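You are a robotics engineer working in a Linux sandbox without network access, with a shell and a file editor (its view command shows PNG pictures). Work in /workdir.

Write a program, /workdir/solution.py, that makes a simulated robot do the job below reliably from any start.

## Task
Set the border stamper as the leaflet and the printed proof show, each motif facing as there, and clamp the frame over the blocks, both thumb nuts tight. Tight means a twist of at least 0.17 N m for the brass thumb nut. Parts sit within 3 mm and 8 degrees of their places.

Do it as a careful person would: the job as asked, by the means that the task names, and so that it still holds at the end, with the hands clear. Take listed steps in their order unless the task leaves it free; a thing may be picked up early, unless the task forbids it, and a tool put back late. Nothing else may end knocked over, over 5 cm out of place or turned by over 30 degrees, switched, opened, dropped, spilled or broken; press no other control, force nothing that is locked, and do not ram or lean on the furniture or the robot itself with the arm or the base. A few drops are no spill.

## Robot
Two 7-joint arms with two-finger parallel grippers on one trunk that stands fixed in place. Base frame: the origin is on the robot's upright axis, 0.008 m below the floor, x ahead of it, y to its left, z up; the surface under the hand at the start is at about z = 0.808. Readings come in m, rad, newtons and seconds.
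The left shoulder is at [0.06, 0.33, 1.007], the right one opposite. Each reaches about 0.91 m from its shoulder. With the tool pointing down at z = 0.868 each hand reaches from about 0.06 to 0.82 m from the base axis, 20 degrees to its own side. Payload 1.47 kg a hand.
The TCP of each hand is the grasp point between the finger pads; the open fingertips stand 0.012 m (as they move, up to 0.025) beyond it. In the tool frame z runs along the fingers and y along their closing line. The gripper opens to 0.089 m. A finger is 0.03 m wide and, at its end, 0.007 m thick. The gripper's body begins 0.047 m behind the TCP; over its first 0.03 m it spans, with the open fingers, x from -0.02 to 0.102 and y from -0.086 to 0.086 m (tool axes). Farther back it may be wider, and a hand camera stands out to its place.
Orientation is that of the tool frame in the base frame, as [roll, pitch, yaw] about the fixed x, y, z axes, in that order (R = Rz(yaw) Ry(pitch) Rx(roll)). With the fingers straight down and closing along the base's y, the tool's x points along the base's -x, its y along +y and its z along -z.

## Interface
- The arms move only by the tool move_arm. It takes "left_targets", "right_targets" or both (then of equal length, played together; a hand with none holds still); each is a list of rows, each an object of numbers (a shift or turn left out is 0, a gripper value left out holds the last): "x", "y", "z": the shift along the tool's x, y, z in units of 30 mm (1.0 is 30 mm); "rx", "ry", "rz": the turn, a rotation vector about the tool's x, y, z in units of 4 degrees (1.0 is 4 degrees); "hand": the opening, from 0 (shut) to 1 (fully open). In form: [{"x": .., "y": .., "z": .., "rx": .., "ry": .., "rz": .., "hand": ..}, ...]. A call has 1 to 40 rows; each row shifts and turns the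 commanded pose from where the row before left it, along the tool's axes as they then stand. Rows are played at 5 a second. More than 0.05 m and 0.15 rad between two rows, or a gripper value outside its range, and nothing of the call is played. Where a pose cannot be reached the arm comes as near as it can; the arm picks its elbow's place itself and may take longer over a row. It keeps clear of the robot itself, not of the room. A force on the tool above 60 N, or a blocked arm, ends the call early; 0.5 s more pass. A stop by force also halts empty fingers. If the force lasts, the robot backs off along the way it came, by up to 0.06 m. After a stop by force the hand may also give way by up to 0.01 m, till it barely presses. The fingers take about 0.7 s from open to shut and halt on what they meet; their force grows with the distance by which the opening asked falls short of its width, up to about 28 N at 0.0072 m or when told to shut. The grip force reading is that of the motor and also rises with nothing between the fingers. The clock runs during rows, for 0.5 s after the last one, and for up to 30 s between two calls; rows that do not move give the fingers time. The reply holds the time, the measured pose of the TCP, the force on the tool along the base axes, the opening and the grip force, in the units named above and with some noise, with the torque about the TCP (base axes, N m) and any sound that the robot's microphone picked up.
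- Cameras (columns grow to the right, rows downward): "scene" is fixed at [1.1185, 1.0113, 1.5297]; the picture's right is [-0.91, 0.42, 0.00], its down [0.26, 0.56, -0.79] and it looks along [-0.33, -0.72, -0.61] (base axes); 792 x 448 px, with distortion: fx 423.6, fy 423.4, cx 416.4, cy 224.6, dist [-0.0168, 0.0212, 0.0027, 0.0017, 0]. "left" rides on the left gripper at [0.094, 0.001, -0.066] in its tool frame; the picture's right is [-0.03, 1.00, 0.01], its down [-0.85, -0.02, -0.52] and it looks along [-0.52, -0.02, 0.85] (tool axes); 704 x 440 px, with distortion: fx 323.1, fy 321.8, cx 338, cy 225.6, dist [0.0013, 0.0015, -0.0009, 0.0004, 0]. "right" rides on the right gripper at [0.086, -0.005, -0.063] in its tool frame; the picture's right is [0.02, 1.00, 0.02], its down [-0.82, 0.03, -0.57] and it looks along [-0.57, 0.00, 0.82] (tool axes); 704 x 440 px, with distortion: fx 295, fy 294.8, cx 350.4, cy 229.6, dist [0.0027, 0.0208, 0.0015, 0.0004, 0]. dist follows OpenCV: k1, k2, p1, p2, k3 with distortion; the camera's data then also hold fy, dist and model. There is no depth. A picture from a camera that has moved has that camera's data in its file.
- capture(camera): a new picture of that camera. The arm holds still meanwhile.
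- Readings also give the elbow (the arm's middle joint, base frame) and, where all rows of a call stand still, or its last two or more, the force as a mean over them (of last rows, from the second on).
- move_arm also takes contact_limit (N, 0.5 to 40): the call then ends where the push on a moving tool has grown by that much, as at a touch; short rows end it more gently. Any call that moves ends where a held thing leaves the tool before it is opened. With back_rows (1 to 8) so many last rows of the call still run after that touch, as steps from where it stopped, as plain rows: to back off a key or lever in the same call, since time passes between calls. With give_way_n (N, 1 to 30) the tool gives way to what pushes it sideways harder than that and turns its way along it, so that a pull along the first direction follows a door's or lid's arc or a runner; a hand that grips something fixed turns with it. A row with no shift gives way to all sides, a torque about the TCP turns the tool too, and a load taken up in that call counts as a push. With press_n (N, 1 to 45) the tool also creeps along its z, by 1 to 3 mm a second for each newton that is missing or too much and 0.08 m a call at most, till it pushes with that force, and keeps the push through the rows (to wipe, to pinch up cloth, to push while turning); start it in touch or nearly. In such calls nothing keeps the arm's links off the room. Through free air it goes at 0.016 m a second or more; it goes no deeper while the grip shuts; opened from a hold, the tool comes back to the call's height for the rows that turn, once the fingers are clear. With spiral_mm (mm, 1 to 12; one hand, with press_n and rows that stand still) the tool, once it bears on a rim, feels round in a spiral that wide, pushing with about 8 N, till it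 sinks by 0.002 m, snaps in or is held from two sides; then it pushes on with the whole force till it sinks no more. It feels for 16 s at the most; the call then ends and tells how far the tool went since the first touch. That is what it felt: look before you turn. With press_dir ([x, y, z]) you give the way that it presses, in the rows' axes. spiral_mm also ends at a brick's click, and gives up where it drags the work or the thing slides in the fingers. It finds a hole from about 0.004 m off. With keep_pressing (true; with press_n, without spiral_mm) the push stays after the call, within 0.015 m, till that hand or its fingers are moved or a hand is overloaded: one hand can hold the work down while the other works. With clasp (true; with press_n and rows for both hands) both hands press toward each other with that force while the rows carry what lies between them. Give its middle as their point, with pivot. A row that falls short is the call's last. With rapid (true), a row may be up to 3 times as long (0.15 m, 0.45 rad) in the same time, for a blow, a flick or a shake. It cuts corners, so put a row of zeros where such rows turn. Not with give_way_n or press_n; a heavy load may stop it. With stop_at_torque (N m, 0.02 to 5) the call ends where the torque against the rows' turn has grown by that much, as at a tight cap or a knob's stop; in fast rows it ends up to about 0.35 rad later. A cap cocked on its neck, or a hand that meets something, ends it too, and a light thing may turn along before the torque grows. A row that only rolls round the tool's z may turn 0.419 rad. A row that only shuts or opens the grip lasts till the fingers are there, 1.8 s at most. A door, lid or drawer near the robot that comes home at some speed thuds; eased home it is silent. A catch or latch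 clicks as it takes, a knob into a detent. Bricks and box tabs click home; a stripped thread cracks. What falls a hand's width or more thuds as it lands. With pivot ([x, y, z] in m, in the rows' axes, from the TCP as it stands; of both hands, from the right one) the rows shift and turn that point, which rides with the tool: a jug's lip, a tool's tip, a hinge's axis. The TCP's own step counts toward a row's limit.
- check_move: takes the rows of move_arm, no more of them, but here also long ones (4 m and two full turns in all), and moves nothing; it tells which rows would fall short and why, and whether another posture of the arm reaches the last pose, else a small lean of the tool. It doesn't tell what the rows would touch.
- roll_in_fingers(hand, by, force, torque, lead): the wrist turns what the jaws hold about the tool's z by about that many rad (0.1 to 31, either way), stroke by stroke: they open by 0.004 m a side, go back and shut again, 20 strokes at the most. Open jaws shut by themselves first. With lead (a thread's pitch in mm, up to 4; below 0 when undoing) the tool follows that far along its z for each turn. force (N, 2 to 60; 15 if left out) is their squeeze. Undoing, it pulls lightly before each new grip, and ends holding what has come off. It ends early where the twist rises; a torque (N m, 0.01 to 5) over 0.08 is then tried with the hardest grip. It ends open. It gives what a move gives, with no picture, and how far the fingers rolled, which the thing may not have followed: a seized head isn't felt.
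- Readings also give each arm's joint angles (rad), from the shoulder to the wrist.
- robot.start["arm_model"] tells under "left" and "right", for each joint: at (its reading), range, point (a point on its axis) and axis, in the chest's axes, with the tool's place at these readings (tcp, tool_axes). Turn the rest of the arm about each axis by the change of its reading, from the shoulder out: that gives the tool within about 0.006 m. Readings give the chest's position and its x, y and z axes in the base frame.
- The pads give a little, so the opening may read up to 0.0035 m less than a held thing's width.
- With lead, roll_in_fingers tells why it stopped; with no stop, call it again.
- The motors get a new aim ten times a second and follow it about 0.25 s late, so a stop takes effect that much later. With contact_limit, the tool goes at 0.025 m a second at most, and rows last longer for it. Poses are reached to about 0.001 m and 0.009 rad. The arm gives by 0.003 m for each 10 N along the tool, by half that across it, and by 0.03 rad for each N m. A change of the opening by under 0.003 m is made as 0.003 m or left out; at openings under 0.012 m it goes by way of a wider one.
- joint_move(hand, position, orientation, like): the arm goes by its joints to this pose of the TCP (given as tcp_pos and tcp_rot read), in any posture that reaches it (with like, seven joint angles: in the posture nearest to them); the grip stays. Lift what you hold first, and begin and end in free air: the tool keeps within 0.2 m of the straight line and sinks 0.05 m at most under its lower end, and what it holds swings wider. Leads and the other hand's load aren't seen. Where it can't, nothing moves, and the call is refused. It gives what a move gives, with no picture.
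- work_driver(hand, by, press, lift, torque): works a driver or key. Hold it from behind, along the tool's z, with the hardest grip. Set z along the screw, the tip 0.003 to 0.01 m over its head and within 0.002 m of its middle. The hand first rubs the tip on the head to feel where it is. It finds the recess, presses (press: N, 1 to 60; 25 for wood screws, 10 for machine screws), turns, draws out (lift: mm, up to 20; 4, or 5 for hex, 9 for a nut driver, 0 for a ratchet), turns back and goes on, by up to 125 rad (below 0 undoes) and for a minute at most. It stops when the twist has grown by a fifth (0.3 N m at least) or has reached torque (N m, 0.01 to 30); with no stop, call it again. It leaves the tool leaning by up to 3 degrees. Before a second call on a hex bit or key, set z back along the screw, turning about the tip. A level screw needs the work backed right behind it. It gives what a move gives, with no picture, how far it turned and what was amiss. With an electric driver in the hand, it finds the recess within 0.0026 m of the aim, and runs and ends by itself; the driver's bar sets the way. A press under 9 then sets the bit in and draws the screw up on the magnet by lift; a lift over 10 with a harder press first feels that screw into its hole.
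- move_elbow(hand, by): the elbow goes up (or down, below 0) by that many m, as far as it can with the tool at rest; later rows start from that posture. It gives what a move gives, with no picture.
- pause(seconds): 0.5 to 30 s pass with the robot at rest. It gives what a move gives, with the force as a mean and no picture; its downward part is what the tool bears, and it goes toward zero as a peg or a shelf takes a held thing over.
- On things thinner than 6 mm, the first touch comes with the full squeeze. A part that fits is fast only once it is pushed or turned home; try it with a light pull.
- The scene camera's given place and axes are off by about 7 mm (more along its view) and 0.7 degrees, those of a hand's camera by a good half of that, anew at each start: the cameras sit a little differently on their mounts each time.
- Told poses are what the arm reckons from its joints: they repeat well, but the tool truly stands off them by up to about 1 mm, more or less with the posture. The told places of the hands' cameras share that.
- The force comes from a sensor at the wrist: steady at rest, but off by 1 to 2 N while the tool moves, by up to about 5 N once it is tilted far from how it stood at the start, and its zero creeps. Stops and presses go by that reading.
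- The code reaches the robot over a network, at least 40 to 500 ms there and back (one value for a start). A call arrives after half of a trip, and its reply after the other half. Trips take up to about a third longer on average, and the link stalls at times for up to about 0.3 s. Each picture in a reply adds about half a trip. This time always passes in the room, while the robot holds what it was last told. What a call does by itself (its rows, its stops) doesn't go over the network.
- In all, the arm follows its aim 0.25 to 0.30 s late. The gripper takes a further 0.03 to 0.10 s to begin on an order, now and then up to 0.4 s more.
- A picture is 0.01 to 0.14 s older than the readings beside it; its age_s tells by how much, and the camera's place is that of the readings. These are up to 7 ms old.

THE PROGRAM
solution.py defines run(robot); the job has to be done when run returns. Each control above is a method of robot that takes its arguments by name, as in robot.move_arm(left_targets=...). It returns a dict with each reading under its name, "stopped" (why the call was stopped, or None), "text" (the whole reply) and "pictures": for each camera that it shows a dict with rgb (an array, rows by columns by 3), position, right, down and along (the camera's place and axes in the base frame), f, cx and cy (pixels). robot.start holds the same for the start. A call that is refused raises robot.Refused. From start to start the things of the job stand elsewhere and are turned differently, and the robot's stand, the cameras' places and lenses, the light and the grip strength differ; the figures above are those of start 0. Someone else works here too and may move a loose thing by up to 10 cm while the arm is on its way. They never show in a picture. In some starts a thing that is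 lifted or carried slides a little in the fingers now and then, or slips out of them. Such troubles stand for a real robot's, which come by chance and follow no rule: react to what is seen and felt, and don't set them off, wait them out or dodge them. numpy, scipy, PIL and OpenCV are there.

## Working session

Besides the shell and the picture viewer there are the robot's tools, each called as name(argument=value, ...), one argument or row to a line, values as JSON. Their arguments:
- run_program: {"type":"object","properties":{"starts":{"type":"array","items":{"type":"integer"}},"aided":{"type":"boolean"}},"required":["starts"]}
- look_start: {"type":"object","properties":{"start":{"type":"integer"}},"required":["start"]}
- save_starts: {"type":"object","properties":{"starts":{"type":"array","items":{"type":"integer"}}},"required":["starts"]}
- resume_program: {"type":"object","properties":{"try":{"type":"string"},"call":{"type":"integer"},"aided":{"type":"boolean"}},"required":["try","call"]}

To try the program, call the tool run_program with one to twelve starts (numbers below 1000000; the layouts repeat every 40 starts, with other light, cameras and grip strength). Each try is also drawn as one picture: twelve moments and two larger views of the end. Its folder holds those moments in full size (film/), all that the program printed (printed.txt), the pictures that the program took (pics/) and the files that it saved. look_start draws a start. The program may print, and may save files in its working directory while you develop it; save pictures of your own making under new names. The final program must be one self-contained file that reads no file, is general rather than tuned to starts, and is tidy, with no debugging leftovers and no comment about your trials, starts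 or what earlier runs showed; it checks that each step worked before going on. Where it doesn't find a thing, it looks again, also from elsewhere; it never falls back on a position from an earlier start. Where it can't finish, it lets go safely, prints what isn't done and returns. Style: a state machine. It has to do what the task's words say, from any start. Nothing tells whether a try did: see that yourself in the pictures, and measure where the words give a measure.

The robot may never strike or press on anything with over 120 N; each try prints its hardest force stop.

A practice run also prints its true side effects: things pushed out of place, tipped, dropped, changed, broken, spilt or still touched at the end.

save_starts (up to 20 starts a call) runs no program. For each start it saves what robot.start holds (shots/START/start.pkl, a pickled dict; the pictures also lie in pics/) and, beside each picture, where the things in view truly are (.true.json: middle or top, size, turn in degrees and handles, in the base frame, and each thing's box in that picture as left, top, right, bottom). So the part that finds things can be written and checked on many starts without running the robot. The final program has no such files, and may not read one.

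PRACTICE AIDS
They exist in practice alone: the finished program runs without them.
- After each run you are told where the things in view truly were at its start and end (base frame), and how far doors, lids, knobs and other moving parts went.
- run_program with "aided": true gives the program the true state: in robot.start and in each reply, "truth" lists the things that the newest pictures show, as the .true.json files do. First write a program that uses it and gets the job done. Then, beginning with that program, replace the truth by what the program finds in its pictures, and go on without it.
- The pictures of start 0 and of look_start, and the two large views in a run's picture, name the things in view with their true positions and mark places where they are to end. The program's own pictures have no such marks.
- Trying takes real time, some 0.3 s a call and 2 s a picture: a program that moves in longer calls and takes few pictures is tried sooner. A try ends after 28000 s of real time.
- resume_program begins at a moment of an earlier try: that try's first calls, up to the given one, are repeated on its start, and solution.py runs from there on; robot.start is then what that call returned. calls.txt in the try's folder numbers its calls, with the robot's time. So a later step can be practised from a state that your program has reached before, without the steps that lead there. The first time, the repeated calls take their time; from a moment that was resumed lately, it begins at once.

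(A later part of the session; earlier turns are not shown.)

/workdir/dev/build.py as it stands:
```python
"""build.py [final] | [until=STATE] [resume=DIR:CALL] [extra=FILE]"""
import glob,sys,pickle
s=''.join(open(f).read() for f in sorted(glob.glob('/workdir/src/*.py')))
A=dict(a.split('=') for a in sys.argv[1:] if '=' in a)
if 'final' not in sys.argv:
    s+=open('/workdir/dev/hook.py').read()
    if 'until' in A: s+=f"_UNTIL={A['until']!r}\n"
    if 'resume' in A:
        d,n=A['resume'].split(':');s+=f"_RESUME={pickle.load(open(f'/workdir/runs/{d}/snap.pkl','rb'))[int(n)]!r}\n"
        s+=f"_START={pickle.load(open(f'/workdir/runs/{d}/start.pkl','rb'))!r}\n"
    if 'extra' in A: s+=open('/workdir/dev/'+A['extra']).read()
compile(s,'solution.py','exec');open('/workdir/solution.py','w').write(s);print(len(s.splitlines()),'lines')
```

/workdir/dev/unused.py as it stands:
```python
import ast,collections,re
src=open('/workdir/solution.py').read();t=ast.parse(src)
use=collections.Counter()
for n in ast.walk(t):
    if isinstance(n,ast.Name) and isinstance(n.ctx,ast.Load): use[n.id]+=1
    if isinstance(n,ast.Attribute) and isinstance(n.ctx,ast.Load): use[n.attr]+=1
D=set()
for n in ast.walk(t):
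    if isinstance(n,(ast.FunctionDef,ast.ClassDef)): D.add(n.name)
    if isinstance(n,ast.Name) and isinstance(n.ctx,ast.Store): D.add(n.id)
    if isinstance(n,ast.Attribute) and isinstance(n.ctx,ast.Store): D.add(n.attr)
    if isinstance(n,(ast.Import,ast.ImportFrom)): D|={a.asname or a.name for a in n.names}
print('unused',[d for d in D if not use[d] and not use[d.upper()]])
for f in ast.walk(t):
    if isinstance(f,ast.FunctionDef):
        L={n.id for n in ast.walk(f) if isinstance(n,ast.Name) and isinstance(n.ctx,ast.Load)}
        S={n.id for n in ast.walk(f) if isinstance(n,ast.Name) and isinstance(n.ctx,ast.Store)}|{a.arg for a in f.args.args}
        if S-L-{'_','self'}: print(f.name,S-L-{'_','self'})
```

run_program(
  starts=[28,102,121,95,94],
  aided=true,
)

```text
start 28: the program ran to its end; ended at 1730 s after 552 calls; force stops 0; side effects: none; picture: runs/064_start28/film.png
truly, at the start (base frame, m): stamper bed middle [0.815, 0.044, 0.825], turned -143.0 degrees; green leaf block middle [0.494, 0.006, 0.819], turned -69.0 degrees; blue flower block middle [0.435, -0.35, 0.819], turned 140.0 degrees; green leaf block middle [0.493, -0.19, 0.827], turned 128.0 degrees; yellow diamond block middle [0.442, -0.12, 0.827], turned -143.0 degrees; red heart block middle [0.601, -0.141, 0.827], turned 116.0 degrees; yellow diamond block middle [0.482, -0.32, 0.819], turned 78.0 degrees; green leaf block middle [0.525, -0.275, 0.824], turned -77.0 degrees; blue flower block middle [0.567, -0.189, 0.827], turned -79.0 degrees; green leaf block middle [0.343, -0.189, 0.819], turned -19.0 degrees; clamp frame middle [0.73, 0.103, 0.827], turned -139.0 degrees; brass thumb nut middle [0.409, -0.228, 0.815], turned 54.0 degrees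; brass thumb nut middle [0.54, -0.129, 0.823], turned 116.0 degrees; block board middle [0.522, -0.141, 0.812], turned -138.0 degrees; proof board middle [0.713, 0.122, 0.815], turned -139.0 degrees; filling cup middle [0.5, -0.477, 0.855], turned 97.0 degrees
truly, at the end (base frame, m): stamper bed middle [0.817, 0.044, 0.825], turned -143.0 degrees; green leaf block middle [0.914, 0.116, 0.829], turned 37.0 degrees; blue flower block middle [0.89, 0.098, 0.829], turned 37.0 degrees; green leaf block middle [0.722, -0.029, 0.829], turned -143.0 degrees; yellow diamond block middle [0.842, 0.062, 0.829], turned -143.0 degrees; red heart block middle [0.818, 0.043, 0.829], turned -143.0 degrees; yellow diamond block middle [0.794, 0.025, 0.829], turned 37.0 degrees; green leaf block middle [0.866, 0.08, 0.829], turned -142.0 degrees; blue flower block middle [0.746, -0.01, 0.829], turned 37.0 degrees; green leaf block middle [0.77, 0.008, 0.829], turned 37.0 degrees; clamp frame middle [0.818, 0.043, 0.827], turned -143.0 degrees; brass thumb nut middle [0.944, 0.139, 0.839], turned 53.0 degrees; brass thumb nut middle [0.691, -0.052, 0.839], turned 168.0 degrees; trigger middle [0.589, -0.566, 0.957], turned to -0.0 degrees (shut 0.0, open 17.0); filling cup middle [0.5, -0.477, 0.855], turned 97.0 degrees; water sprayer middle [0.571, -0.574, 0.905], turned -153.0 degrees
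truly, parts that move: trigger turns from 0 (shut) to 17 (open) degrees: -0 at the start, -0 to -0 on the way, -0 at the end; spray button slides from 0 (shut) to 5 (open) mm: -0 at the start, -0 to -0 on the way, -0 at the end; filler flap turns from 0 (shut) to 125 (open) degrees: 0 at the start, 0 to 0 on the way, 0 at the end
[552] The stamper is set and clamped.

start 102: the program ran to its end; ended at 1528 s after 477 calls; force stops 0; side effects: none; picture: runs/064_start102/film.png
truly, at the start (base frame, m): stamper bed middle [0.611, 0.493, 0.812], turned -100.0 degrees; green leaf block middle [0.417, 0.08, 0.815], turned 112.0 degrees; blue flower block middle [0.576, 0.005, 0.806], turned -101.0 degrees; green leaf block middle [0.611, 0.161, 0.811], turned -109.0 degrees; yellow diamond block middle [0.59, 0.267, 0.811], turned 114.0 degrees; red heart block middle [0.583, 0.112, 0.815], turned -48.0 degrees; yellow diamond block middle [0.435, 0.006, 0.806], turned -25.0 degrees; green leaf block middle [0.513, 0.258, 0.815], turned 103.0 degrees; blue flower block middle [0.404, 0.235, 0.806], turned 83.0 degrees; green leaf block middle [0.381, 0.17, 0.806], turned 71.0 degrees; clamp frame middle [0.506, 0.519, 0.815], turned -95.0 degrees; brass thumb nut middle [0.454, -0.063, 0.802], turned -31.0 degrees; brass thumb nut middle [0.464, 0.235, 0.811], turned -67.0 degrees; block board middle [0.506, 0.154, 0.799], turned -97.0 degrees; proof board middle [0.481, 0.521, 0.803], turned -95.0 degrees; filling cup middle [0.721, -0.091, 0.842], turned 121.0 degrees
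truly, at the end (base frame, m): stamper bed middle [0.611, 0.495, 0.812], turned -100.0 degrees; green leaf block middle [0.6, 0.436, 0.816], turned 80.0 degrees; blue flower block middle [0.595, 0.406, 0.816], turned -9.0 degrees; green leaf block middle [0.621, 0.554, 0.816], turned -100.0 degrees; yellow diamond block middle [0.616, 0.525, 0.816], turned -100.0 degrees; red heart block middle [0.611, 0.495, 0.816], turned -100.0 degrees; yellow diamond block middle [0.606, 0.465, 0.816], turned 80.0 degrees; green leaf block middle [0.59, 0.377, 0.816], turned -99.0 degrees; blue flower block middle [0.626, 0.584, 0.816], turned 170.0 degrees; green leaf block middle [0.632, 0.613, 0.816], turned 80.0 degrees; clamp frame middle [0.611, 0.494, 0.815], turned -100.0 degrees; brass thumb nut middle [0.638, 0.651, 0.826], turned 4.0 degrees; brass thumb nut middle [0.583, 0.339, 0.826], turned -145.0 degrees; proof board middle [0.481, 0.521, 0.803], turned -95.0 degrees
truly, parts that move: spray button slides from 0 (shut) to 5 (open) mm: -0 at the start, -0 to -0 on the way, -0 at the end; filler flap turns from 0 (shut) to 125 (open) degrees: 0 at the start, 0 to 0 on the way, 0 at the end; trigger turns from 0 (shut) to 17 (open) degrees: -0 at the start, -0 to -0 on the way, -0 at the end; steam dial turns from 0 (shut) to 120 (open) degrees: 0 at the start, 0 to 0 on the way, 0 at the end
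[477] The stamper is set and clamped.

start 121: the program ran to its end; ended at 1996 s after 650 calls; force stops 0; side effects: none; picture: runs/064_start121/film.png
truly, at the start (base frame, m): stamper bed middle [0.746, 0.228, 0.811], turned -131.0 degrees; green leaf block middle [0.515, -0.031, 0.813], turned -74.0 degrees; blue flower block middle [0.621, -0.007, 0.805], turned -115.0 degrees; green leaf block middle [0.442, -0.066, 0.813], turned 91.0 degrees; yellow diamond block middle [0.466, -0.204, 0.805], turned -124.0 degrees; red heart block middle [0.538, -0.121, 0.805], turned 164.0 degrees; yellow diamond block middle [0.572, -0.077, 0.805], turned -27.0 degrees; green leaf block middle [0.303, -0.121, 0.805], turned 88.0 degrees; blue flower block middle [0.549, 0.097, 0.81], turned 56.0 degrees; green leaf block middle [0.556, 0.031, 0.813], turned -104.0 degrees; clamp frame middle [0.653, 0.284, 0.814], turned -130.0 degrees; brass thumb nut middle [0.333, -0.022, 0.804], turned -167.0 degrees; brass thumb nut middle [0.372, -0.063, 0.809], turned 57.0 degrees; block board middle [0.472, -0.007, 0.797], turned -128.0 degrees; filling cup middle [0.526, -0.365, 0.841], turned -1.0 degrees; wooden clapper middle [0.606, -0.287, 0.816], turned -32.0 degrees
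truly, at the end (base frame, m): stamper bed middle [0.751, 0.227, 0.811], turned -131.0 degrees; green leaf block middle [0.712, 0.182, 0.815], turned 49.0 degrees; blue flower block middle [0.692, 0.159, 0.815], turned 139.0 degrees; green leaf block middle [0.79, 0.272, 0.815], turned -131.0 degrees; yellow diamond block middle [0.731, 0.204, 0.815], turned -131.0 degrees; red heart block middle [0.75, 0.227, 0.815], turned -131.0 degrees; yellow diamond block middle [0.77, 0.25, 0.815], turned 49.0 degrees; green leaf block middle [0.83, 0.318, 0.815], turned 49.0 degrees; blue flower block middle [0.81, 0.295, 0.815], turned 49.0 degrees; green leaf block middle [0.672, 0.136, 0.815], turned -131.0 degrees; clamp frame middle [0.751, 0.227, 0.814], turned 49.0 degrees; brass thumb nut middle [0.854, 0.346, 0.825], turned 55.0 degrees; brass thumb nut middle [0.647, 0.107, 0.825], turned -97.0 degrees; trigger middle [0.617, -0.403, 0.943], turned to -0.0 degrees (shut 0.0, open 17.0)
truly, parts that move: trigger turns from 0 (shut) to 17 (open) degrees: -0 at the start, -0 to -0 on the way, -0 at the end; spray button slides from 0 (shut) to 5 (open) mm: -0 at the start, -0 to -0 on the way, -0 at the end; filler flap turns from 0 (shut) to 125 (open) degrees: 0 at the start, 0 to 0 on the way, 0 at the end; steam dial turns from 0 (shut) to 120 (open) degrees: 0 at the start, 0 to 0 on the way, 0 at the end
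[341] PUT_NUT: the nut has slipped out of the fingers
[650] The stamper is set and clamped.

start 95: the program ran to its end; ended at 1610 s after 476 calls; force stops 0; side effects: none; picture: runs/064_start95/film.png
truly, at the start (base frame, m): stamper bed middle [0.792, 0.057, 0.819], turned -134.0 degrees; green leaf block middle [0.291, -0.23, 0.813], turned 55.0 degrees; blue flower block middle [0.354, -0.121, 0.82], turned 28.0 degrees; green leaf block middle [0.368, -0.038, 0.813], turned 149.0 degrees; yellow diamond block middle [0.452, -0.045, 0.82], turned -173.0 degrees; red heart block middle [0.395, -0.302, 0.813], turned -142.0 degrees; yellow diamond block middle [0.486, -0.256, 0.816], turned -53.0 degrees; green leaf block middle [0.495, -0.012, 0.82], turned -29.0 degrees; blue flower block middle [0.455, -0.187, 0.82], turned -24.0 degrees; green leaf block middle [0.587, -0.08, 0.82], turned 41.0 degrees; clamp frame middle [0.717, 0.141, 0.821], turned 45.0 degrees; brass thumb nut middle [0.585, -0.17, 0.812], turned -147.0 degrees; brass thumb nut middle [0.488, 0.051, 0.809], turned 77.0 degrees; filling cup middle [0.388, -0.387, 0.849], turned 15.0 degrees; trigger middle [0.525, -0.469, 0.951], turned to -0.0 degrees (shut 0.0, open 17.0); block board middle [0.478, -0.116, 0.805], turned -138.0 degrees
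truly, at the end (base frame, m): stamper bed middle [0.79, 0.056, 0.819], turned -135.0 degrees; green leaf block middle [0.748, 0.013, 0.823], turned 45.0 degrees; blue flower block middle [0.727, -0.008, 0.823], turned 135.0 degrees; green leaf block middle [0.832, 0.099, 0.823], turned -135.0 degrees; yellow diamond block middle [0.811, 0.078, 0.823], turned -135.0 degrees; red heart block middle [0.79, 0.056, 0.823], turned -135.0 degrees; yellow diamond block middle [0.769, 0.035, 0.823], turned -135.0 degrees; green leaf block middle [0.874, 0.142, 0.823], turned 45.0 degrees; blue flower block middle [0.853, 0.12, 0.823], turned 135.0 degrees; green leaf block middle [0.705, -0.03, 0.823], turned -135.0 degrees; clamp frame middle [0.789, 0.055, 0.821], turned 45.0 degrees; brass thumb nut middle [0.901, 0.168, 0.833], turned -27.0 degrees; brass thumb nut middle [0.679, -0.057, 0.833], turned 175.0 degrees; filling cup middle [0.388, -0.387, 0.849], turned 15.0 degrees; water sprayer middle [0.528, -0.488, 0.899], turned -81.0 degrees; creased tea-dyed calico middle [0.377, -0.797, 0.852], its own corners [[0.403, -0.616, 0.852], [0.207, -0.793, 0.853], [0.345, -0.958, 0.852], [0.54, -0.784, 0.852]], 100% lying open
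truly, parts that move: trigger turns from 0 (shut) to 17 (open) degrees: -0 at the start, -0 to -0 on the way, -0 at the end; filler flap turns from 0 (shut) to 125 (open) degrees: 0 at the start, 0 to 0 on the way, 0 at the end; spray button slides from 0 (shut) to 5 (open) mm: -0 at the start, -0 to -0 on the way, -0 at the end
[476] The stamper is set and clamped.

start 94: the program ran to its end; ended at 1585 s after 493 calls; force stops 0; side effects: none; picture: runs/064_start94/film.png
truly, at the start (base frame, m): stamper bed middle [0.793, 0.221, 0.822], turned -125.0 degrees; green leaf block middle [0.326, -0.038, 0.816], turned -113.0 degrees; blue flower block middle [0.633, 0.052, 0.825], turned -88.0 degrees; green leaf block middle [0.508, 0.184, 0.816], turned 149.0 degrees; yellow diamond block middle [0.61, 0.013, 0.825], turned -92.0 degrees; red heart block middle [0.392, -0.001, 0.825], turned -125.0 degrees; yellow diamond block middle [0.54, 0.137, 0.825], turned 80.0 degrees; green leaf block middle [0.527, -0.085, 0.825], turned -104.0 degrees; blue flower block middle [0.442, 0.005, 0.825], turned -152.0 degrees; green leaf block middle [0.499, -0.16, 0.816], turned 116.0 degrees; clamp frame middle [0.71, 0.288, 0.824], turned -118.0 degrees; brass thumb nut middle [0.403, -0.108, 0.812], turned -42.0 degrees; brass thumb nut middle [0.435, 0.108, 0.812], turned -176.0 degrees; filling cup middle [0.462, -0.271, 0.852], turned 35.0 degrees; block board middle [0.522, 0.018, 0.809], turned -130.0 degrees; trigger middle [0.648, -0.369, 0.954], turned to -0.0 degrees (shut 0.0, open 17.0)
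truly, at the end (base frame, m): stamper bed middle [0.793, 0.22, 0.822], turned -125.0 degrees; green leaf block middle [0.861, 0.318, 0.826], turned 55.0 degrees; blue flower block middle [0.741, 0.146, 0.826], turned 55.0 degrees; green leaf block middle [0.827, 0.269, 0.826], turned -125.0 degrees; yellow diamond block middle [0.776, 0.195, 0.826], turned -125.0 degrees; red heart block middle [0.793, 0.22, 0.826], turned -126.0 degrees; yellow diamond block middle [0.809, 0.244, 0.826], turned -124.0 degrees; green leaf block middle [0.724, 0.121, 0.826], turned -125.0 degrees; blue flower block middle [0.843, 0.293, 0.826], turned -35.0 degrees; green leaf block middle [0.758, 0.17, 0.826], turned 57.0 degrees; clamp frame middle [0.793, 0.22, 0.824], turned -125.0 degrees; brass thumb nut middle [0.882, 0.35, 0.836], turned 72.0 degrees; brass thumb nut middle [0.703, 0.09, 0.836], turned 139.0 degrees; creased tea-dyed calico middle [0.514, -0.683, 0.855], its own corners [[0.516, -0.501, 0.855], [0.346, -0.703, 0.856], [0.504, -0.848, 0.855], [0.674, -0.648, 0.855]], 100% lying open
truly, parts that move: trigger turns from 0 (shut) to 17 (open) degrees: -0 at the start, -0 to -0 on the way, -0 at the end; filler flap turns from 0 (shut) to 125 (open) degrees: 0 at the start, 0 to 0 on the way, 0 at the end; spray button slides from 0 (shut) to 5 (open) mm: -0 at the start, -0 to -0 on the way, -0 at the end; heat dial turns from 0 (shut) to 270 (open) degrees: 0 at the start, 0 to 0 on the way, 0 at the end
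[493] The stamper is set and clamped.
```

```bash
cd /workdir; grep -aH "SHORT\|NOTE\|CRASH\| place " runs/064*/log.txt | cut -c10-170; timeout 100 python dev/verdict.py 064
```

```text
start102/log.txt:[65 p20 166s]   place (341.1 -17.8 0.0 y-6.0 t0.0) board (352.9 -45.1 0.0 y2.9 t0.0) cup [555.5 205.4   0. ]
start121/log.txt:[67 p20 188s]   place (329.8 -8.9 0.0 y-3.0 t0.0) board (355.8 -55.3 0.0 y2.9 t0.0) cup [590.7 217.5   0. ]
start28/log.txt:[105 p32 243s]   place (321.7 -52.5 0.0 y-18.0 t0.0) board (345.2 -30.1 0.0 y4.9 t0.0) cup [564.7 223.6   0. ]
start94/log.txt:[79 p21 192s]   place (327.3 -77.1 0.0 y-24.0 t0.0) board (321.4 -107.5 0.0 y-5.3 t0.0) cup [592.    8.9   0. ]
start95/log.txt:[66 p20 184s]   place (347.5 -77.2 0.0 y-27.0 t0.0) board (343.1 -103.0 0.0 y-4.1 t0.0) cup [598.8  22.3   0. ]
064_start102 OK worst 1.4 bed moved 2 0.0 puts 1 failedfits 0 slips 0 short 0 [477 p89 1528s] end cpu 316
064_start121 OK worst 1.1 bed moved 5 0.0 puts 5 failedfits 0 slips 0 short 0 [650 p122 1996s] end cpu 466
064_start28 OK worst 1.5 bed moved 2 0.0 puts 3 failedfits 0 slips 0 short 0 [552 p100 1730s] end cpu 335
064_start94 OK worst 1.8 bed moved 1 0.0 puts 2 failedfits 0 slips 0 short 0 [493 p90 1585s] end cpu 325
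064_start95 OK worst 1.6 bed moved 2 -1.0 puts 2 failedfits 0 slips 0 short 0 [476 p84 1610s] end cpu 318
```

```bash
cd /workdir && rm -rf src_bak9 && cp -r src src_bak9 && python dev/build.py final && timeout 60 python dev/unused.py; awk 'length>120' solution.py | wc -l; cp solution.py dev/final_v2.py
```

```text
2265 lines
unused ['_', '__init__']
0
```

run_program(
  starts=[34,35,36,37,38,39],
)

```text
start 34: the program ran to its end; ended at 1935 s after 623 calls; force stops 0; side effects: none; picture: runs/065_start34/film.png
truly, at the start (base frame, m): stamper bed middle [0.803, 0.138, 0.809], turned -142.0 degrees; green leaf block middle [0.382, -0.127, 0.807], turned -77.0 degrees; blue flower block middle [0.433, -0.039, 0.811], turned 99.0 degrees; green leaf block middle [0.528, 0.086, 0.808], turned 80.0 degrees; yellow diamond block middle [0.491, -0.071, 0.811], turned -32.0 degrees; red heart block middle [0.401, -0.252, 0.803], turned -31.0 degrees; yellow diamond block middle [0.493, -0.198, 0.803], turned -105.0 degrees; green leaf block middle [0.366, -0.068, 0.811], turned -141.0 degrees; blue flower block middle [0.579, -0.143, 0.803], turned -138.0 degrees; green leaf block middle [0.474, 0.029, 0.811], turned 83.0 degrees; clamp frame middle [0.694, 0.2, 0.812], turned 50.0 degrees; brass thumb nut middle [0.369, 0.007, 0.799], turned -61.0 degrees; brass thumb nut middle [0.621, -0.099, 0.799], turned -103.0 degrees; filling cup middle [0.444, -0.325, 0.839], turned 87.0 degrees; block board middle [0.49, -0.054, 0.795], turned -139.0 degrees; trigger middle [0.624, -0.458, 0.941], turned to -0.0 degrees (shut 0.0, open 17.0)
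truly, at the end (base frame, m): stamper bed middle [0.807, 0.141, 0.809], turned -142.0 degrees; green leaf block middle [0.76, 0.104, 0.813], turned 38.0 degrees; blue flower block middle [0.878, 0.196, 0.813], turned -52.0 degrees; green leaf block middle [0.712, 0.067, 0.813], turned -142.0 degrees; yellow diamond block middle [0.831, 0.16, 0.813], turned 38.0 degrees; red heart block middle [0.807, 0.141, 0.813], turned -143.0 degrees; yellow diamond block middle [0.783, 0.122, 0.813], turned 38.0 degrees; green leaf block middle [0.902, 0.215, 0.813], turned 38.0 degrees; blue flower block middle [0.736, 0.085, 0.813], turned -142.0 degrees; green leaf block middle [0.855, 0.178, 0.813], turned -143.0 degrees; clamp frame middle [0.808, 0.141, 0.812], turned 38.0 degrees; brass thumb nut middle [0.931, 0.238, 0.823], turned -21.0 degrees; brass thumb nut middle [0.682, 0.043, 0.823], turned -36.0 degrees; filling cup middle [0.444, -0.325, 0.839], turned 87.0 degrees; trigger middle [0.624, -0.458, 0.941], turned to -0.0 degrees (shut 0.0, open 17.0); creased tea-dyed calico middle [0.453, -0.749, 0.843], its own corners [[0.465, -0.567, 0.843], [0.284, -0.76, 0.843], [0.434, -0.913, 0.843], [0.615, -0.723, 0.842]], 100% lying open
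truly, parts that move: trigger turns from 0 (shut) to 17 (open) degrees: -0 at the start, -0 to -0 on the way, -0 at the end; filler flap turns from 0 (shut) to 125 (open) degrees: 0 at the start, 0 to 0 on the way, 0 at the end; heat dial turns from 0 (shut) to 270 (open) degrees: 0 at the start, 0 to 0 on the way, 0 at the end
CLEAR_LANE: stopped in row 25 (left hand): the held thing left the tool; the commanded pose is now the measured one
PUT_FRAME: the frame has slipped out of the fingers
The stamper is set and clamped.

start 35: the program ran to its end; ended at 220 s after 83 calls; force stops 0; side effects: none; picture: runs/065_start35/film.png
truly, at the start (base frame, m): stamper bed middle [0.852, 0.152, 0.811], turned -131.0 degrees; green leaf block middle [0.501, 0.026, 0.805], turned 141.0 degrees; blue flower block middle [0.492, -0.25, 0.805], turned -49.0 degrees; green leaf block middle [0.592, -0.187, 0.81], turned 179.0 degrees; yellow diamond block middle [0.486, -0.112, 0.813], turned 54.0 degrees; red heart block middle [0.706, -0.094, 0.805], turned 174.0 degrees; yellow diamond block middle [0.639, -0.15, 0.805], turned -122.0 degrees; green leaf block middle [0.701, -0.023, 0.813], turned -132.0 degrees; blue flower block middle [0.518, -0.038, 0.813], turned 175.0 degrees; green leaf block middle [0.383, -0.12, 0.805], turned -172.0 degrees; clamp frame middle [0.764, 0.167, 0.811], turned 164.0 degrees; brass thumb nut middle [0.408, -0.037, 0.801], turned -77.0 degrees; brass thumb nut middle [0.552, 0.076, 0.801], turned -75.0 degrees; filling cup middle [0.528, -0.336, 0.841], turned 37.0 degrees; block board middle [0.574, -0.065, 0.798], turned -135.0 degrees; trigger middle [0.645, -0.427, 0.943], turned to -0.0 degrees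 (shut 0.0, open 17.0)
truly, at the end (base frame, m): stamper bed middle [0.852, 0.152, 0.811], turned -131.0 degrees; green leaf block middle [0.501, 0.026, 0.805], turned 141.0 degrees; blue flower block middle [0.492, -0.25, 0.805], turned -49.0 degrees; green leaf block middle [0.592, -0.187, 0.81], turned 179.0 degrees; yellow diamond block middle [0.486, -0.112, 0.813], turned 54.0 degrees; red heart block middle [0.706, -0.094, 0.805], turned 174.0 degrees; yellow diamond block middle [0.639, -0.15, 0.805], turned -122.0 degrees; green leaf block middle [0.701, -0.023, 0.813], turned -132.0 degrees; blue flower block middle [0.518, -0.038, 0.813], turned 175.0 degrees; green leaf block middle [0.383, -0.12, 0.805], turned -172.0 degrees; clamp frame middle [0.757, 0.156, 0.814], turned -137.0 degrees; brass thumb nut middle [0.408, -0.037, 0.801], turned -77.0 degrees; brass thumb nut middle [0.552, 0.076, 0.801], turned -75.0 degrees
truly, parts that move: trigger turns from 0 (shut) to 17 (open) degrees: -0 at the start, -0 to -0 on the way, -0 at the end; filler flap turns from 0 (shut) to 125 (open) degrees: 0 at the start, 0 to 0 on the way, 0 at the end; spray button slides from 0 (shut) to 5 (open) mm: -0 at the start, -0 to -0 on the way, -0 at the end; steam dial turns from 0 (shut) to 120 (open) degrees: 0 at the start, 0 to 0 on the way, 0 at the end
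CLEAR_LANE: the bed cannot be brought within reach
Not done: 9 of the blocks not set; frame not put on; 2 of the nuts not tight.

start 36: the program ran to its end; ended at 3468 s after 1491 calls; force stops 0; side effects: none; picture: runs/065_start36/film.png
truly, at the start (base frame, m): stamper bed middle [0.816, 0.143, 0.825], turned -134.0 degrees; green leaf block middle [0.428, -0.104, 0.827], turned -19.0 degrees; blue flower block middle [0.487, -0.166, 0.827], turned -117.0 degrees; green leaf block middle [0.544, -0.214, 0.824], turned 130.0 degrees; yellow diamond block middle [0.659, -0.044, 0.823], turned 47.0 degrees; red heart block middle [0.476, -0.097, 0.827], turned 116.0 degrees; yellow diamond block middle [0.602, -0.055, 0.827], turned 50.0 degrees; green leaf block middle [0.51, 0.052, 0.82], turned 109.0 degrees; blue flower block middle [0.473, 0.018, 0.82], turned -118.0 degrees; green leaf block middle [0.45, -0.023, 0.82], turned 55.0 degrees; clamp frame middle [0.735, 0.18, 0.825], turned -38.0 degrees; brass thumb nut middle [0.468, -0.23, 0.815], turned 169.0 degrees; brass thumb nut middle [0.361, -0.163, 0.815], turned -123.0 degrees; filling cup middle [0.483, -0.359, 0.855], turned 57.0 degrees; block board middle [0.542, -0.091, 0.812], turned -140.0 degrees; trigger middle [0.608, -0.426, 0.957], turned to -0.0 degrees (shut 0.0, open 17.0)
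truly, at the end (base frame, m): stamper bed middle [0.534, -0.105, 0.831], turned -142.0 degrees; green leaf block middle [0.44, -0.179, 0.835], turned -142.0 degrees; blue flower block middle [0.464, -0.16, 0.835], turned -51.0 degrees; green leaf block middle [0.628, -0.03, 0.835], turned 38.0 degrees; yellow diamond block middle [0.51, -0.123, 0.835], turned 39.0 degrees; red heart block middle [0.534, -0.105, 0.835], turned -142.0 degrees; yellow diamond block middle [0.558, -0.086, 0.835], turned -142.0 degrees; green leaf block middle [0.581, -0.067, 0.835], turned -143.0 degrees; blue flower block middle [0.605, -0.048, 0.835], turned -142.0 degrees; green leaf block middle [0.487, -0.142, 0.835], turned 39.0 degrees; clamp frame middle [0.725, 0.198, 0.828], turned -130.0 degrees; brass thumb nut middle [0.335, -0.15, 0.815], turned 28.0 degrees; brass thumb nut middle [0.368, -0.105, 0.815], turned -139.0 degrees; trigger middle [0.608, -0.426, 0.957], turned to -0.0 degrees (shut 0.0, open 17.0); filling cup middle [0.483, -0.359, 0.855], turned 57.0 degrees
truly, parts that move: trigger turns from 0 (shut) to 17 (open) degrees: -0 at the start, -0 to -0 on the way, -0 at the end; spray button slides from 0 (shut) to 5 (open) mm: -0 at the start, -0 to -0 on the way, -0 at the end; filler flap turns from 0 (shut) to 125 (open) degrees: 0 at the start, 0 to 0 on the way, 0 at the end; steam dial turns from 0 (shut) to 120 (open) degrees: 0 at the start, 0 to 0 on the way, 0 at the end
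CLEAR_LANE: the fingers did not get hold of the flower
CLEAR_LANE: the fingers did not get hold of the flower
CLEAR_LANE: the fingers did not get hold of the flower
CLEAR_LANE: the fingers did not get hold of the flower
CLEAR_LANE: the fingers did not get hold of the flower
CLEAR_LANE: the fingers did not get hold of the heart
CLEAR_LANE: the fingers did not get hold of the heart
CLEAR_LANE: the leaf did not go into its place
SET_BLOCK: the fingers did not get hold of the leaf
PUT_FRAME: the frame is not on its rests
PUT_FRAME: the frame is not on its rests
PUT_FRAME: the frame is not where it was
PUT_FRAME: the frame is not where it was
PUT_FRAME: the frame did not go into its place
PUT_FRAME: the frame is not where it was
PUT_FRAME: the frame is not where it was
PUT_FRAME: the frame is not where it was
PUT_FRAME: the frame is not where it was
PUT_FRAME: the frame is not where it was
PUT_FRAME: the frame is not where it was
Not done: frame not put on; 2 of the nuts not tight; stamper not back in its place.

start 37: the program ran to its end; ended at 1812 s after 505 calls; force stops 0; side effects: none; picture: runs/065_start37/film.png
truly, at the start (base frame, m): stamper bed middle [0.696, 0.274, 0.826], turned -90.0 degrees; green leaf block middle [0.576, -0.21, 0.82], turned -137.0 degrees; blue flower block middle [0.687, -0.054, 0.828], turned -146.0 degrees; green leaf block middle [0.518, -0.089, 0.82], turned 138.0 degrees; yellow diamond block middle [0.638, -0.186, 0.82], turned 24.0 degrees; red heart block middle [0.628, 0.054, 0.828], turned 158.0 degrees; yellow diamond block middle [0.547, -0.134, 0.828], turned 123.0 degrees; green leaf block middle [0.563, -0.004, 0.828], turned -145.0 degrees; blue flower block middle [0.539, -0.038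, 0.828], turned 95.0 degrees; green leaf block middle [0.747, -0.031, 0.82], turned 104.0 degrees; clamp frame middle [0.594, 0.285, 0.824], turned -6.0 degrees; brass thumb nut middle [0.745, 0.05, 0.816], turned -19.0 degrees; brass thumb nut middle [0.689, -0.207, 0.816], turned 12.0 degrees; proof board middle [0.569, 0.27, 0.816], turned -88.0 degrees; block board middle [0.627, -0.053, 0.812], turned -88.0 degrees
truly, at the end (base frame, m): stamper bed middle [0.696, 0.26, 0.826], turned -90.0 degrees; green leaf block middle [0.696, 0.141, 0.83], turned -90.0 degrees; blue flower block middle [0.696, 0.171, 0.83], turned -180.0 degrees; green leaf block middle [0.696, 0.32, 0.83], turned -90.0 degrees; yellow diamond block middle [0.695, 0.29, 0.83], turned 90.0 degrees; red heart block middle [0.695, 0.261, 0.83], turned -90.0 degrees; yellow diamond block middle [0.696, 0.231, 0.83], turned 90.0 degrees; green leaf block middle [0.696, 0.201, 0.83], turned 90.0 degrees; blue flower block middle [0.696, 0.35, 0.83], turned -180.0 degrees; green leaf block middle [0.696, 0.38, 0.83], turned 90.0 degrees; clamp frame middle [0.696, 0.259, 0.828], turned -90.0 degrees; brass thumb nut middle [0.696, 0.418, 0.84], turned -166.0 degrees; brass thumb nut middle [0.696, 0.102, 0.84], turned 97.0 degrees
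truly, parts that move: spray button slides from 0 (shut) to 5 (open) mm: -0 at the start, -0 to -0 on the way, -0 at the end; steam dial turns from 0 (shut) to 120 (open) degrees: 0 at the start, 0 to 0 on the way, 0 at the end; filler flap turns from 0 (shut) to 125 (open) degrees: 0 at the start, 0 to 0 on the way, 0 at the end; trigger turns from 0 (shut) to 17 (open) degrees: -0 at the start, -0 to -0 on the way, -0 at the end
RETURN_BED: the bed has not come to lie where it should
The stamper is set and clamped.

start 38: the program ran to its end; ended at 1592 s after 512 calls; force stops 0; side effects: none; picture: runs/065_start38/film.png
truly, at the start (base frame, m): stamper bed middle [0.806, 0.153, 0.821], turned -133.0 degrees; green leaf block middle [0.524, -0.115, 0.823], turned 59.0 degrees; blue flower block middle [0.332, -0.107, 0.815], turned -87.0 degrees; green leaf block middle [0.447, 0.025, 0.819], turned -132.0 degrees; yellow diamond block middle [0.375, -0.177, 0.815], turned -44.0 degrees; red heart block middle [0.676, -0.05, 0.815], turned 82.0 degrees; yellow diamond block middle [0.505, -0.02, 0.823], turned 145.0 degrees; green leaf block middle [0.547, -0.195, 0.815], turned -160.0 degrees; blue flower block middle [0.331, -0.209, 0.815], turned 160.0 degrees; green leaf block middle [0.478, -0.191, 0.819], turned 127.0 degrees; clamp frame middle [0.721, 0.222, 0.819], turned 4.0 degrees; brass thumb nut middle [0.543, 0.086, 0.811], turned -106.0 degrees; brass thumb nut middle [0.363, -0.04, 0.811], turned 129.0 degrees; block board middle [0.51, -0.062, 0.807], turned -132.0 degrees; trigger middle [0.58, -0.416, 0.953], turned to -0.0 degrees (shut 0.0, open 17.0); filling cup middle [0.495, -0.402, 0.851], turned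 28.0 degrees
truly, at the end (base frame, m): stamper bed middle [0.81, 0.157, 0.821], turned -133.0 degrees; green leaf block middle [0.77, 0.114, 0.825], turned 47.0 degrees; blue flower block middle [0.749, 0.092, 0.825], turned -43.0 degrees; green leaf block middle [0.851, 0.201, 0.825], turned -133.0 degrees; yellow diamond block middle [0.831, 0.179, 0.825], turned 47.0 degrees; red heart block middle [0.811, 0.158, 0.825], turned -133.0 degrees; yellow diamond block middle [0.79, 0.136, 0.825], turned 47.0 degrees; green leaf block middle [0.893, 0.245, 0.825], turned 47.0 degrees; blue flower block middle [0.872, 0.223, 0.825], turned -133.0 degrees; green leaf block middle [0.729, 0.07, 0.825], turned -133.0 degrees; clamp frame middle [0.81, 0.157, 0.823], turned -133.0 degrees; brass thumb nut middle [0.702, 0.042, 0.835], turned 65.0 degrees; brass thumb nut middle [0.918, 0.273, 0.835], turned -89.0 degrees; trigger middle [0.58, -0.416, 0.953], turned to -0.0 degrees (shut 0.0, open 17.0); filling cup middle [0.495, -0.402, 0.851], turned 28.0 degrees
truly, parts that move: trigger turns from 0 (shut) to 17 (open) degrees: -0 at the start, -0 to -0 on the way, -0 at the end; filler flap turns from 0 (shut) to 125 (open) degrees: 0 at the start, 0 to 0 on the way, 0 at the end; spray button slides from 0 (shut) to 5 (open) mm: -0 at the start, -0 to -0 on the way, -0 at the end; steam dial turns from 0 (shut) to 120 (open) degrees: 0 at the start, 0 to 0 on the way, 0 at the end
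SET_BLOCK: a leaf is missing
The stamper is set and clamped.

start 39: the program ran to its end; ended at 1485 s after 482 calls; force stops 0; side effects: none; picture: runs/065_start39/film.png
truly, at the start (base frame, m): stamper bed middle [0.799, 0.015, 0.823], turned -146.0 degrees; green leaf block middle [0.367, -0.062, 0.817], turned -103.0 degrees; blue flower block middle [0.559, -0.138, 0.826], turned 78.0 degrees; green leaf block middle [0.465, 0.009, 0.817], turned -27.0 degrees; yellow diamond block middle [0.391, -0.154, 0.826], turned -10.0 degrees; red heart block middle [0.429, -0.039, 0.817], turned -89.0 degrees; yellow diamond block middle [0.509, -0.096, 0.826], turned -100.0 degrees; green leaf block middle [0.532, -0.229, 0.817], turned 5.0 degrees; blue flower block middle [0.654, -0.144, 0.817], turned -179.0 degrees; green leaf block middle [0.452, -0.275, 0.817], turned 162.0 degrees; clamp frame middle [0.732, 0.118, 0.821], turned 110.0 degrees; brass thumb nut middle [0.512, 0.039, 0.813], turned -115.0 degrees; brass thumb nut middle [0.608, -0.164, 0.813], turned 43.0 degrees; block board middle [0.499, -0.119, 0.81], turned -141.0 degrees; filling cup middle [0.47, -0.458, 0.853], turned 75.0 degrees; trigger middle [0.543, -0.527, 0.955], turned to -0.0 degrees (shut 0.0, open 17.0)
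truly, at the end (base frame, m): stamper bed middle [0.8, 0.016, 0.823], turned -146.0 degrees; green leaf block middle [0.849, 0.05, 0.827], turned -146.0 degrees; blue flower block middle [0.726, -0.034, 0.827], turned 124.0 degrees; green leaf block middle [0.9, 0.084, 0.827], turned 34.0 degrees; yellow diamond block middle [0.825, 0.033, 0.827], turned 35.0 degrees; red heart block middle [0.8, 0.017, 0.827], turned -146.0 degrees; yellow diamond block middle [0.775, 0.0, 0.827], turned -146.0 degrees; green leaf block middle [0.75, -0.018, 0.827], turned 34.0 degrees; blue flower block middle [0.874, 0.067, 0.827], turned 124.0 degrees; green leaf block middle [0.701, -0.051, 0.827], turned -146.0 degrees; clamp frame middle [0.8, 0.016, 0.826], turned -146.0 degrees; brass thumb nut middle [0.931, 0.105, 0.837], turned 150.0 degrees; brass thumb nut middle [0.67, -0.072, 0.837], turned -116.0 degrees; trigger middle [0.543, -0.527, 0.955], turned to -0.0 degrees (shut 0.0, open 17.0); water sprayer middle [0.527, -0.538, 0.903], turned -145.0 degrees; filling cup middle [0.47, -0.458, 0.853], turned 75.0 degrees
truly, parts that move: trigger turns from 0 (shut) to 17 (open) degrees: -0 at the start, -0 to -0 on the way, -0 at the end; spray button slides from 0 (shut) to 5 (open) mm: -0 at the start, -0 to -0 on the way, -0 at the end; steam dial turns from 0 (shut) to 120 (open) degrees: 0 at the start, 0 to 0 on the way, 0 at the end
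The stamper is set and clamped.
```

```bash
cd /workdir && python dev/build.py until=CHECK_LANE
```

```text
2376 lines
```

run_program(
  starts=[35,36],
  aided=true,
)

```text
start 35: the program ran to its end; ended at 209 s after 83 calls; force stops 0; side effects: none; picture: runs/066_start35/film.png
truly, at the start (base frame, m): stamper bed middle [0.852, 0.152, 0.811], turned -131.0 degrees; green leaf block middle [0.501, 0.026, 0.805], turned 141.0 degrees; blue flower block middle [0.492, -0.25, 0.805], turned -49.0 degrees; green leaf block middle [0.592, -0.187, 0.81], turned 179.0 degrees; yellow diamond block middle [0.486, -0.112, 0.813], turned 54.0 degrees; red heart block middle [0.706, -0.094, 0.805], turned 174.0 degrees; yellow diamond block middle [0.639, -0.15, 0.805], turned -122.0 degrees; green leaf block middle [0.701, -0.023, 0.813], turned -132.0 degrees; blue flower block middle [0.518, -0.038, 0.813], turned 175.0 degrees; green leaf block middle [0.383, -0.12, 0.805], turned -172.0 degrees; clamp frame middle [0.764, 0.167, 0.811], turned 164.0 degrees; brass thumb nut middle [0.408, -0.037, 0.801], turned -77.0 degrees; brass thumb nut middle [0.552, 0.076, 0.801], turned -75.0 degrees; filling cup middle [0.528, -0.336, 0.841], turned 37.0 degrees; block board middle [0.574, -0.065, 0.798], turned -135.0 degrees; trigger middle [0.645, -0.427, 0.943], turned to -0.0 degrees (shut 0.0, open 17.0)
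truly, at the end (base frame, m): stamper bed middle [0.852, 0.152, 0.811], turned -131.0 degrees; green leaf block middle [0.501, 0.026, 0.805], turned 141.0 degrees; blue flower block middle [0.492, -0.25, 0.805], turned -49.0 degrees; green leaf block middle [0.592, -0.187, 0.81], turned 179.0 degrees; yellow diamond block middle [0.486, -0.112, 0.813], turned 54.0 degrees; red heart block middle [0.706, -0.094, 0.805], turned 174.0 degrees; yellow diamond block middle [0.639, -0.15, 0.805], turned -122.0 degrees; green leaf block middle [0.701, -0.023, 0.813], turned -132.0 degrees; blue flower block middle [0.518, -0.038, 0.813], turned 175.0 degrees; green leaf block middle [0.383, -0.12, 0.805], turned -172.0 degrees; clamp frame middle [0.757, 0.157, 0.814], turned -136.0 degrees; brass thumb nut middle [0.408, -0.037, 0.801], turned -77.0 degrees; brass thumb nut middle [0.552, 0.076, 0.801], turned -75.0 degrees
truly, parts that move: trigger turns from 0 (shut) to 17 (open) degrees: -0 at the start, -0 to -0 on the way, -0 at the end; filler flap turns from 0 (shut) to 125 (open) degrees: 0 at the start, 0 to 0 on the way, 0 at the end; spray button slides from 0 (shut) to 5 (open) mm: -0 at the start, -0 to -0 on the way, -0 at the end; steam dial turns from 0 (shut) to 120 (open) degrees: 0 at the start, 0 to 0 on the way, 0 at the end
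[79] CLEAR_LANE: the bed cannot be brought within reach
[83] Not done: 9 of the blocks not set; frame not put on; 2 of the nuts not tight.

start 36: the program ran to its end; ended at 597 s after 276 calls; force stops 0; side effects: none; picture: runs/066_start36/film.png
truly, at the start (base frame, m): stamper bed middle [0.816, 0.143, 0.825], turned -134.0 degrees; green leaf block middle [0.428, -0.104, 0.827], turned -19.0 degrees; blue flower block middle [0.487, -0.166, 0.827], turned -117.0 degrees; green leaf block middle [0.544, -0.214, 0.824], turned 130.0 degrees; yellow diamond block middle [0.659, -0.044, 0.823], turned 47.0 degrees; red heart block middle [0.476, -0.097, 0.827], turned 116.0 degrees; yellow diamond block middle [0.602, -0.055, 0.827], turned 50.0 degrees; green leaf block middle [0.51, 0.052, 0.82], turned 109.0 degrees; blue flower block middle [0.473, 0.018, 0.82], turned -118.0 degrees; green leaf block middle [0.45, -0.023, 0.82], turned 55.0 degrees; clamp frame middle [0.735, 0.18, 0.825], turned -38.0 degrees; brass thumb nut middle [0.468, -0.23, 0.815], turned 169.0 degrees; brass thumb nut middle [0.361, -0.163, 0.815], turned -123.0 degrees; filling cup middle [0.483, -0.359, 0.855], turned 57.0 degrees; block board middle [0.542, -0.091, 0.812], turned -140.0 degrees; trigger middle [0.608, -0.426, 0.957], turned to -0.0 degrees (shut 0.0, open 17.0)
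truly, at the end (base frame, m): stamper bed middle [0.811, 0.146, 0.825], turned -135.0 degrees; green leaf block middle [0.428, -0.104, 0.827], turned -19.0 degrees; blue flower block middle [0.748, 0.083, 0.83], turned -45.0 degrees; green leaf block middle [0.531, -0.026, 0.827], turned -74.0 degrees; yellow diamond block middle [0.79, 0.125, 0.83], turned 44.0 degrees; red heart block middle [0.812, 0.147, 0.83], turned -135.0 degrees; yellow diamond block middle [0.558, 0.076, 0.82], turned 16.0 degrees; green leaf block middle [0.51, 0.052, 0.82], turned 109.0 degrees; blue flower block middle [0.473, 0.018, 0.82], turned -118.0 degrees; green leaf block middle [0.45, -0.023, 0.82], turned 55.0 degrees; clamp frame middle [0.727, 0.199, 0.828], turned 50.0 degrees; brass thumb nut middle [0.338, -0.142, 0.815], turned 129.0 degrees; brass thumb nut middle [0.367, -0.107, 0.815], turned 90.0 degrees; block board middle [0.542, -0.091, 0.812], turned -140.0 degrees; filling cup middle [0.483, -0.359, 0.855], turned 57.0 degrees; wooden clapper middle [0.641, -0.34, 0.829], turned -42.0 degrees
truly, parts that move: trigger turns from 0 (shut) to 17 (open) degrees: -0 at the start, -0 to -0 on the way, -0 at the end; spray button slides from 0 (shut) to 5 (open) mm: -0 at the start, -0 to -0 on the way, -0 at the end; filler flap turns from 0 (shut) to 125 (open) degrees: 0 at the start, 0 to 0 on the way, 0 at the end
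[150] CLEAR_LANE: the leaf did not go into its place
[209] CLEAR_LANE: the fingers did not get hold of the diamond
[276] Not done: 6 of the blocks not set; frame not put on; 2 of the nuts not tight.
```

```bash
cd /workdir; dev/lg 066_start36 0 170 150 | grep -av "elbow\|parts" | head -50; grep -a " place\|  bed" runs/066_start35/log.txt | cut -c1-200
```

```text
[0 p0] FIND_BED cpu 1
[22 p6] SURVEY cpu 27
[32 p9] bed True (-1.4 0.7 -4.2 y0.1 t0.0) 0.65 err[ 2.4 1.6 -3.3] y0.3 t0
[59 p18] STOW_FRAME cpu 65
[62 p19] confirm left frame (31.9 -86.0 15.6 y-84.2 t3.0) 0.61 err[-1. 1.1 -1.1] y0.2 t3
[64 p19] feel False [-0.2 -0.2 0. ] -0.14 [0.1 0.3 0.3]
[65 p19] held frame 41.9 27.6 (14.8 -0.0 22.1 y180.0 t179.6)
[69 p19] feel True [ 0.8 0.1 15.3] -0.03 [-0.2 0.4 1.1]
[71 p19] put (25.6 -103.6 16.0 y3.5 t0.0)
[71 p19] READ_PROOF cpu 66
[77 p21] COUNT_PARTS cpu 67
[77 p21] CLEAR_LANE cpu 67
[77 p21] place (375.9 -34.6 0.0 y-9.0 t0.0) board (360.3 -37.8 0.0 y-5.9 t0.0) cup [596.7 105.9 0. ]
[81 p22] confirm left flower (451.7 -24.7 8.0 y-163.1 t0.0) 0.73 err[ 1.6 0.9 -3.3] y0.3 t0
[83 p22] feel False [-0.5 0.1 0.1] 0.09 [-0.2 0.1 0.4]
[84 p22] held flower 20.1 15.9 (-5.9 -0.0 37.6 y180.0 t164.6)
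[88 p23] load (-6.6 -0.0 37.5 y179.8 t164.6) err[-0.9 1.5 -4.1] y-0.5 t0
[88 p23] bed True (1.8 -1.2 4.6 y0.0 t0.0) 0.67 err[0.2 1.1 1.4] y0.3 t0
[89 p23] feel False [-0.5 -0.6 -0.3] -0.08 [-0.1 0.5 0.3]
[90 p23] feel True [-0.4 0.7 7.9] -0.25 [-0.5 0.5 0.2]
[91 p23] press it sank and bears again, or is held from two sides [0.8524, 1.169]
[91 p23] FIT True left flower tool off [-4.3 1. -1. ] lean 16 head 90
[93 p23] CLEAR_LANE cpu 78
[97 p24] confirm left heart (409.5 -79.5 8.0 y-109.9 t0.0) 0.75 err[ 2.1 0.3 -3.3] y0.4 t0
[99 p24] feel False [0.2 0.1 0.1] -0.10 [-0.1 0.4 0.4]
[100 p24] held heart 20.1 18.4 (-12.1 -0.0 37.7 y90.0 t150.1)
[104 p25] load (-11.9 -0.0 37.8 y89.9 t150.1) err[ 0. 1.3 -3.4] y0.4 t0
[104 p25] bed True (2.0 -1.8 4.7 y-0.3 t0.0) 0.65 err[0.6 0.4 1.4] y0.0 t0
[105 p25] feel False [0.2 0.1 0.3] -0.04 [-0.6 0.3 0.2]
[106 p25] feel True [-0. 0.1 7.6] 0.11 [-1.1 1. 0.6]
[107 p25] press it sank and bears again, or is held from two sides [0.8535, 1.1691]
[107 p25] FIT True left heart tool off [-0.9 0.2 -0.5] lean 30 head 90
[109 p25] CLEAR_LANE cpu 82
[124 p29] confirm right leaf (448.8 43.8 9.3 y-95.4 t24.4) 0.73 err[-0.7 0.2 0.1] y0.9 t25
[126 p29] feel False [-0.1 -0. 0.8] 0.15 [ 0.2 -0.8 -0.3]
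[127 p29] held leaf 20.1 18.3 (-11.3 0.0 37.8 y180.0 t150.3)
[132 p30] load (-11.9 -0.2 37.5 y180.0 t150.3) err[-1.2 0.4 0.6] y0.2 t0
[132 p30] bed True (2.7 -2.7 6.0 y-0.2 t0.0) 0.69 err[-1.5 0.5 2.7] y0.1 t0
[133 p30] feel False [ 0.4 -0.3 -0.5] 0.07 [ 0.4 -0.7 0. ]
[134 p30] feel True [-0. -0.2 10.8] -0.03 [-0.1 -0.9 -0.4]
[135 p30] press it sank and bears again, or is held from two side [1.1713, 0.8573]
[135 p30] FIT False right leaf tool off [-0.4 -0.2 -5. ] lean 31 head 180
[139 p31] load (-12.1 -0.2 37.4 y180.0 t150.3) err[-1.4 0.6 0.5] y0.1 t1
[139 p31] bed True (4.8 -3.0 5.7 y-0.3 t0.0) 0.69 err[-1.1 1.3 2.5] y0.0 t0
[140 p31] feel False [-0.4 0.6 0.1] -0.00 [ 0.5 -0.9 -0.1]
[141 p31] feel True [ 0.2 -0.2 7.3] -0.10 [ 0. -0.5 0.5]
[142 p31] press it sank and bears again, or is held from two side [1.1713, 0.857]
[142 p31] FIT False right leaf tool off [ 1.4 -4.4 -3.6] lean 30 head 179
[146 p32] load (-12.3 -0.2 37.2 y179.9 t150.3) err[-0.9 0.3 1. ] y0.2 t1
[146 p32] bed True (4.2 -5.2 5.8 y-0.8 t0.0) 0.70 err[-0.3 1.2 2.5] y0.5 t0
[34 p9 88s]   bed True (1.6 -0.4 -4.9 y0.0 t0.0) 0.64 err[-0.2 -0.6  0.4] y0.5 t0
[79 p21 197s]   place False board (345.8 -70.1 0.0 y-4.3 t0.0) cup [579.7  72.3   0. ]
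```

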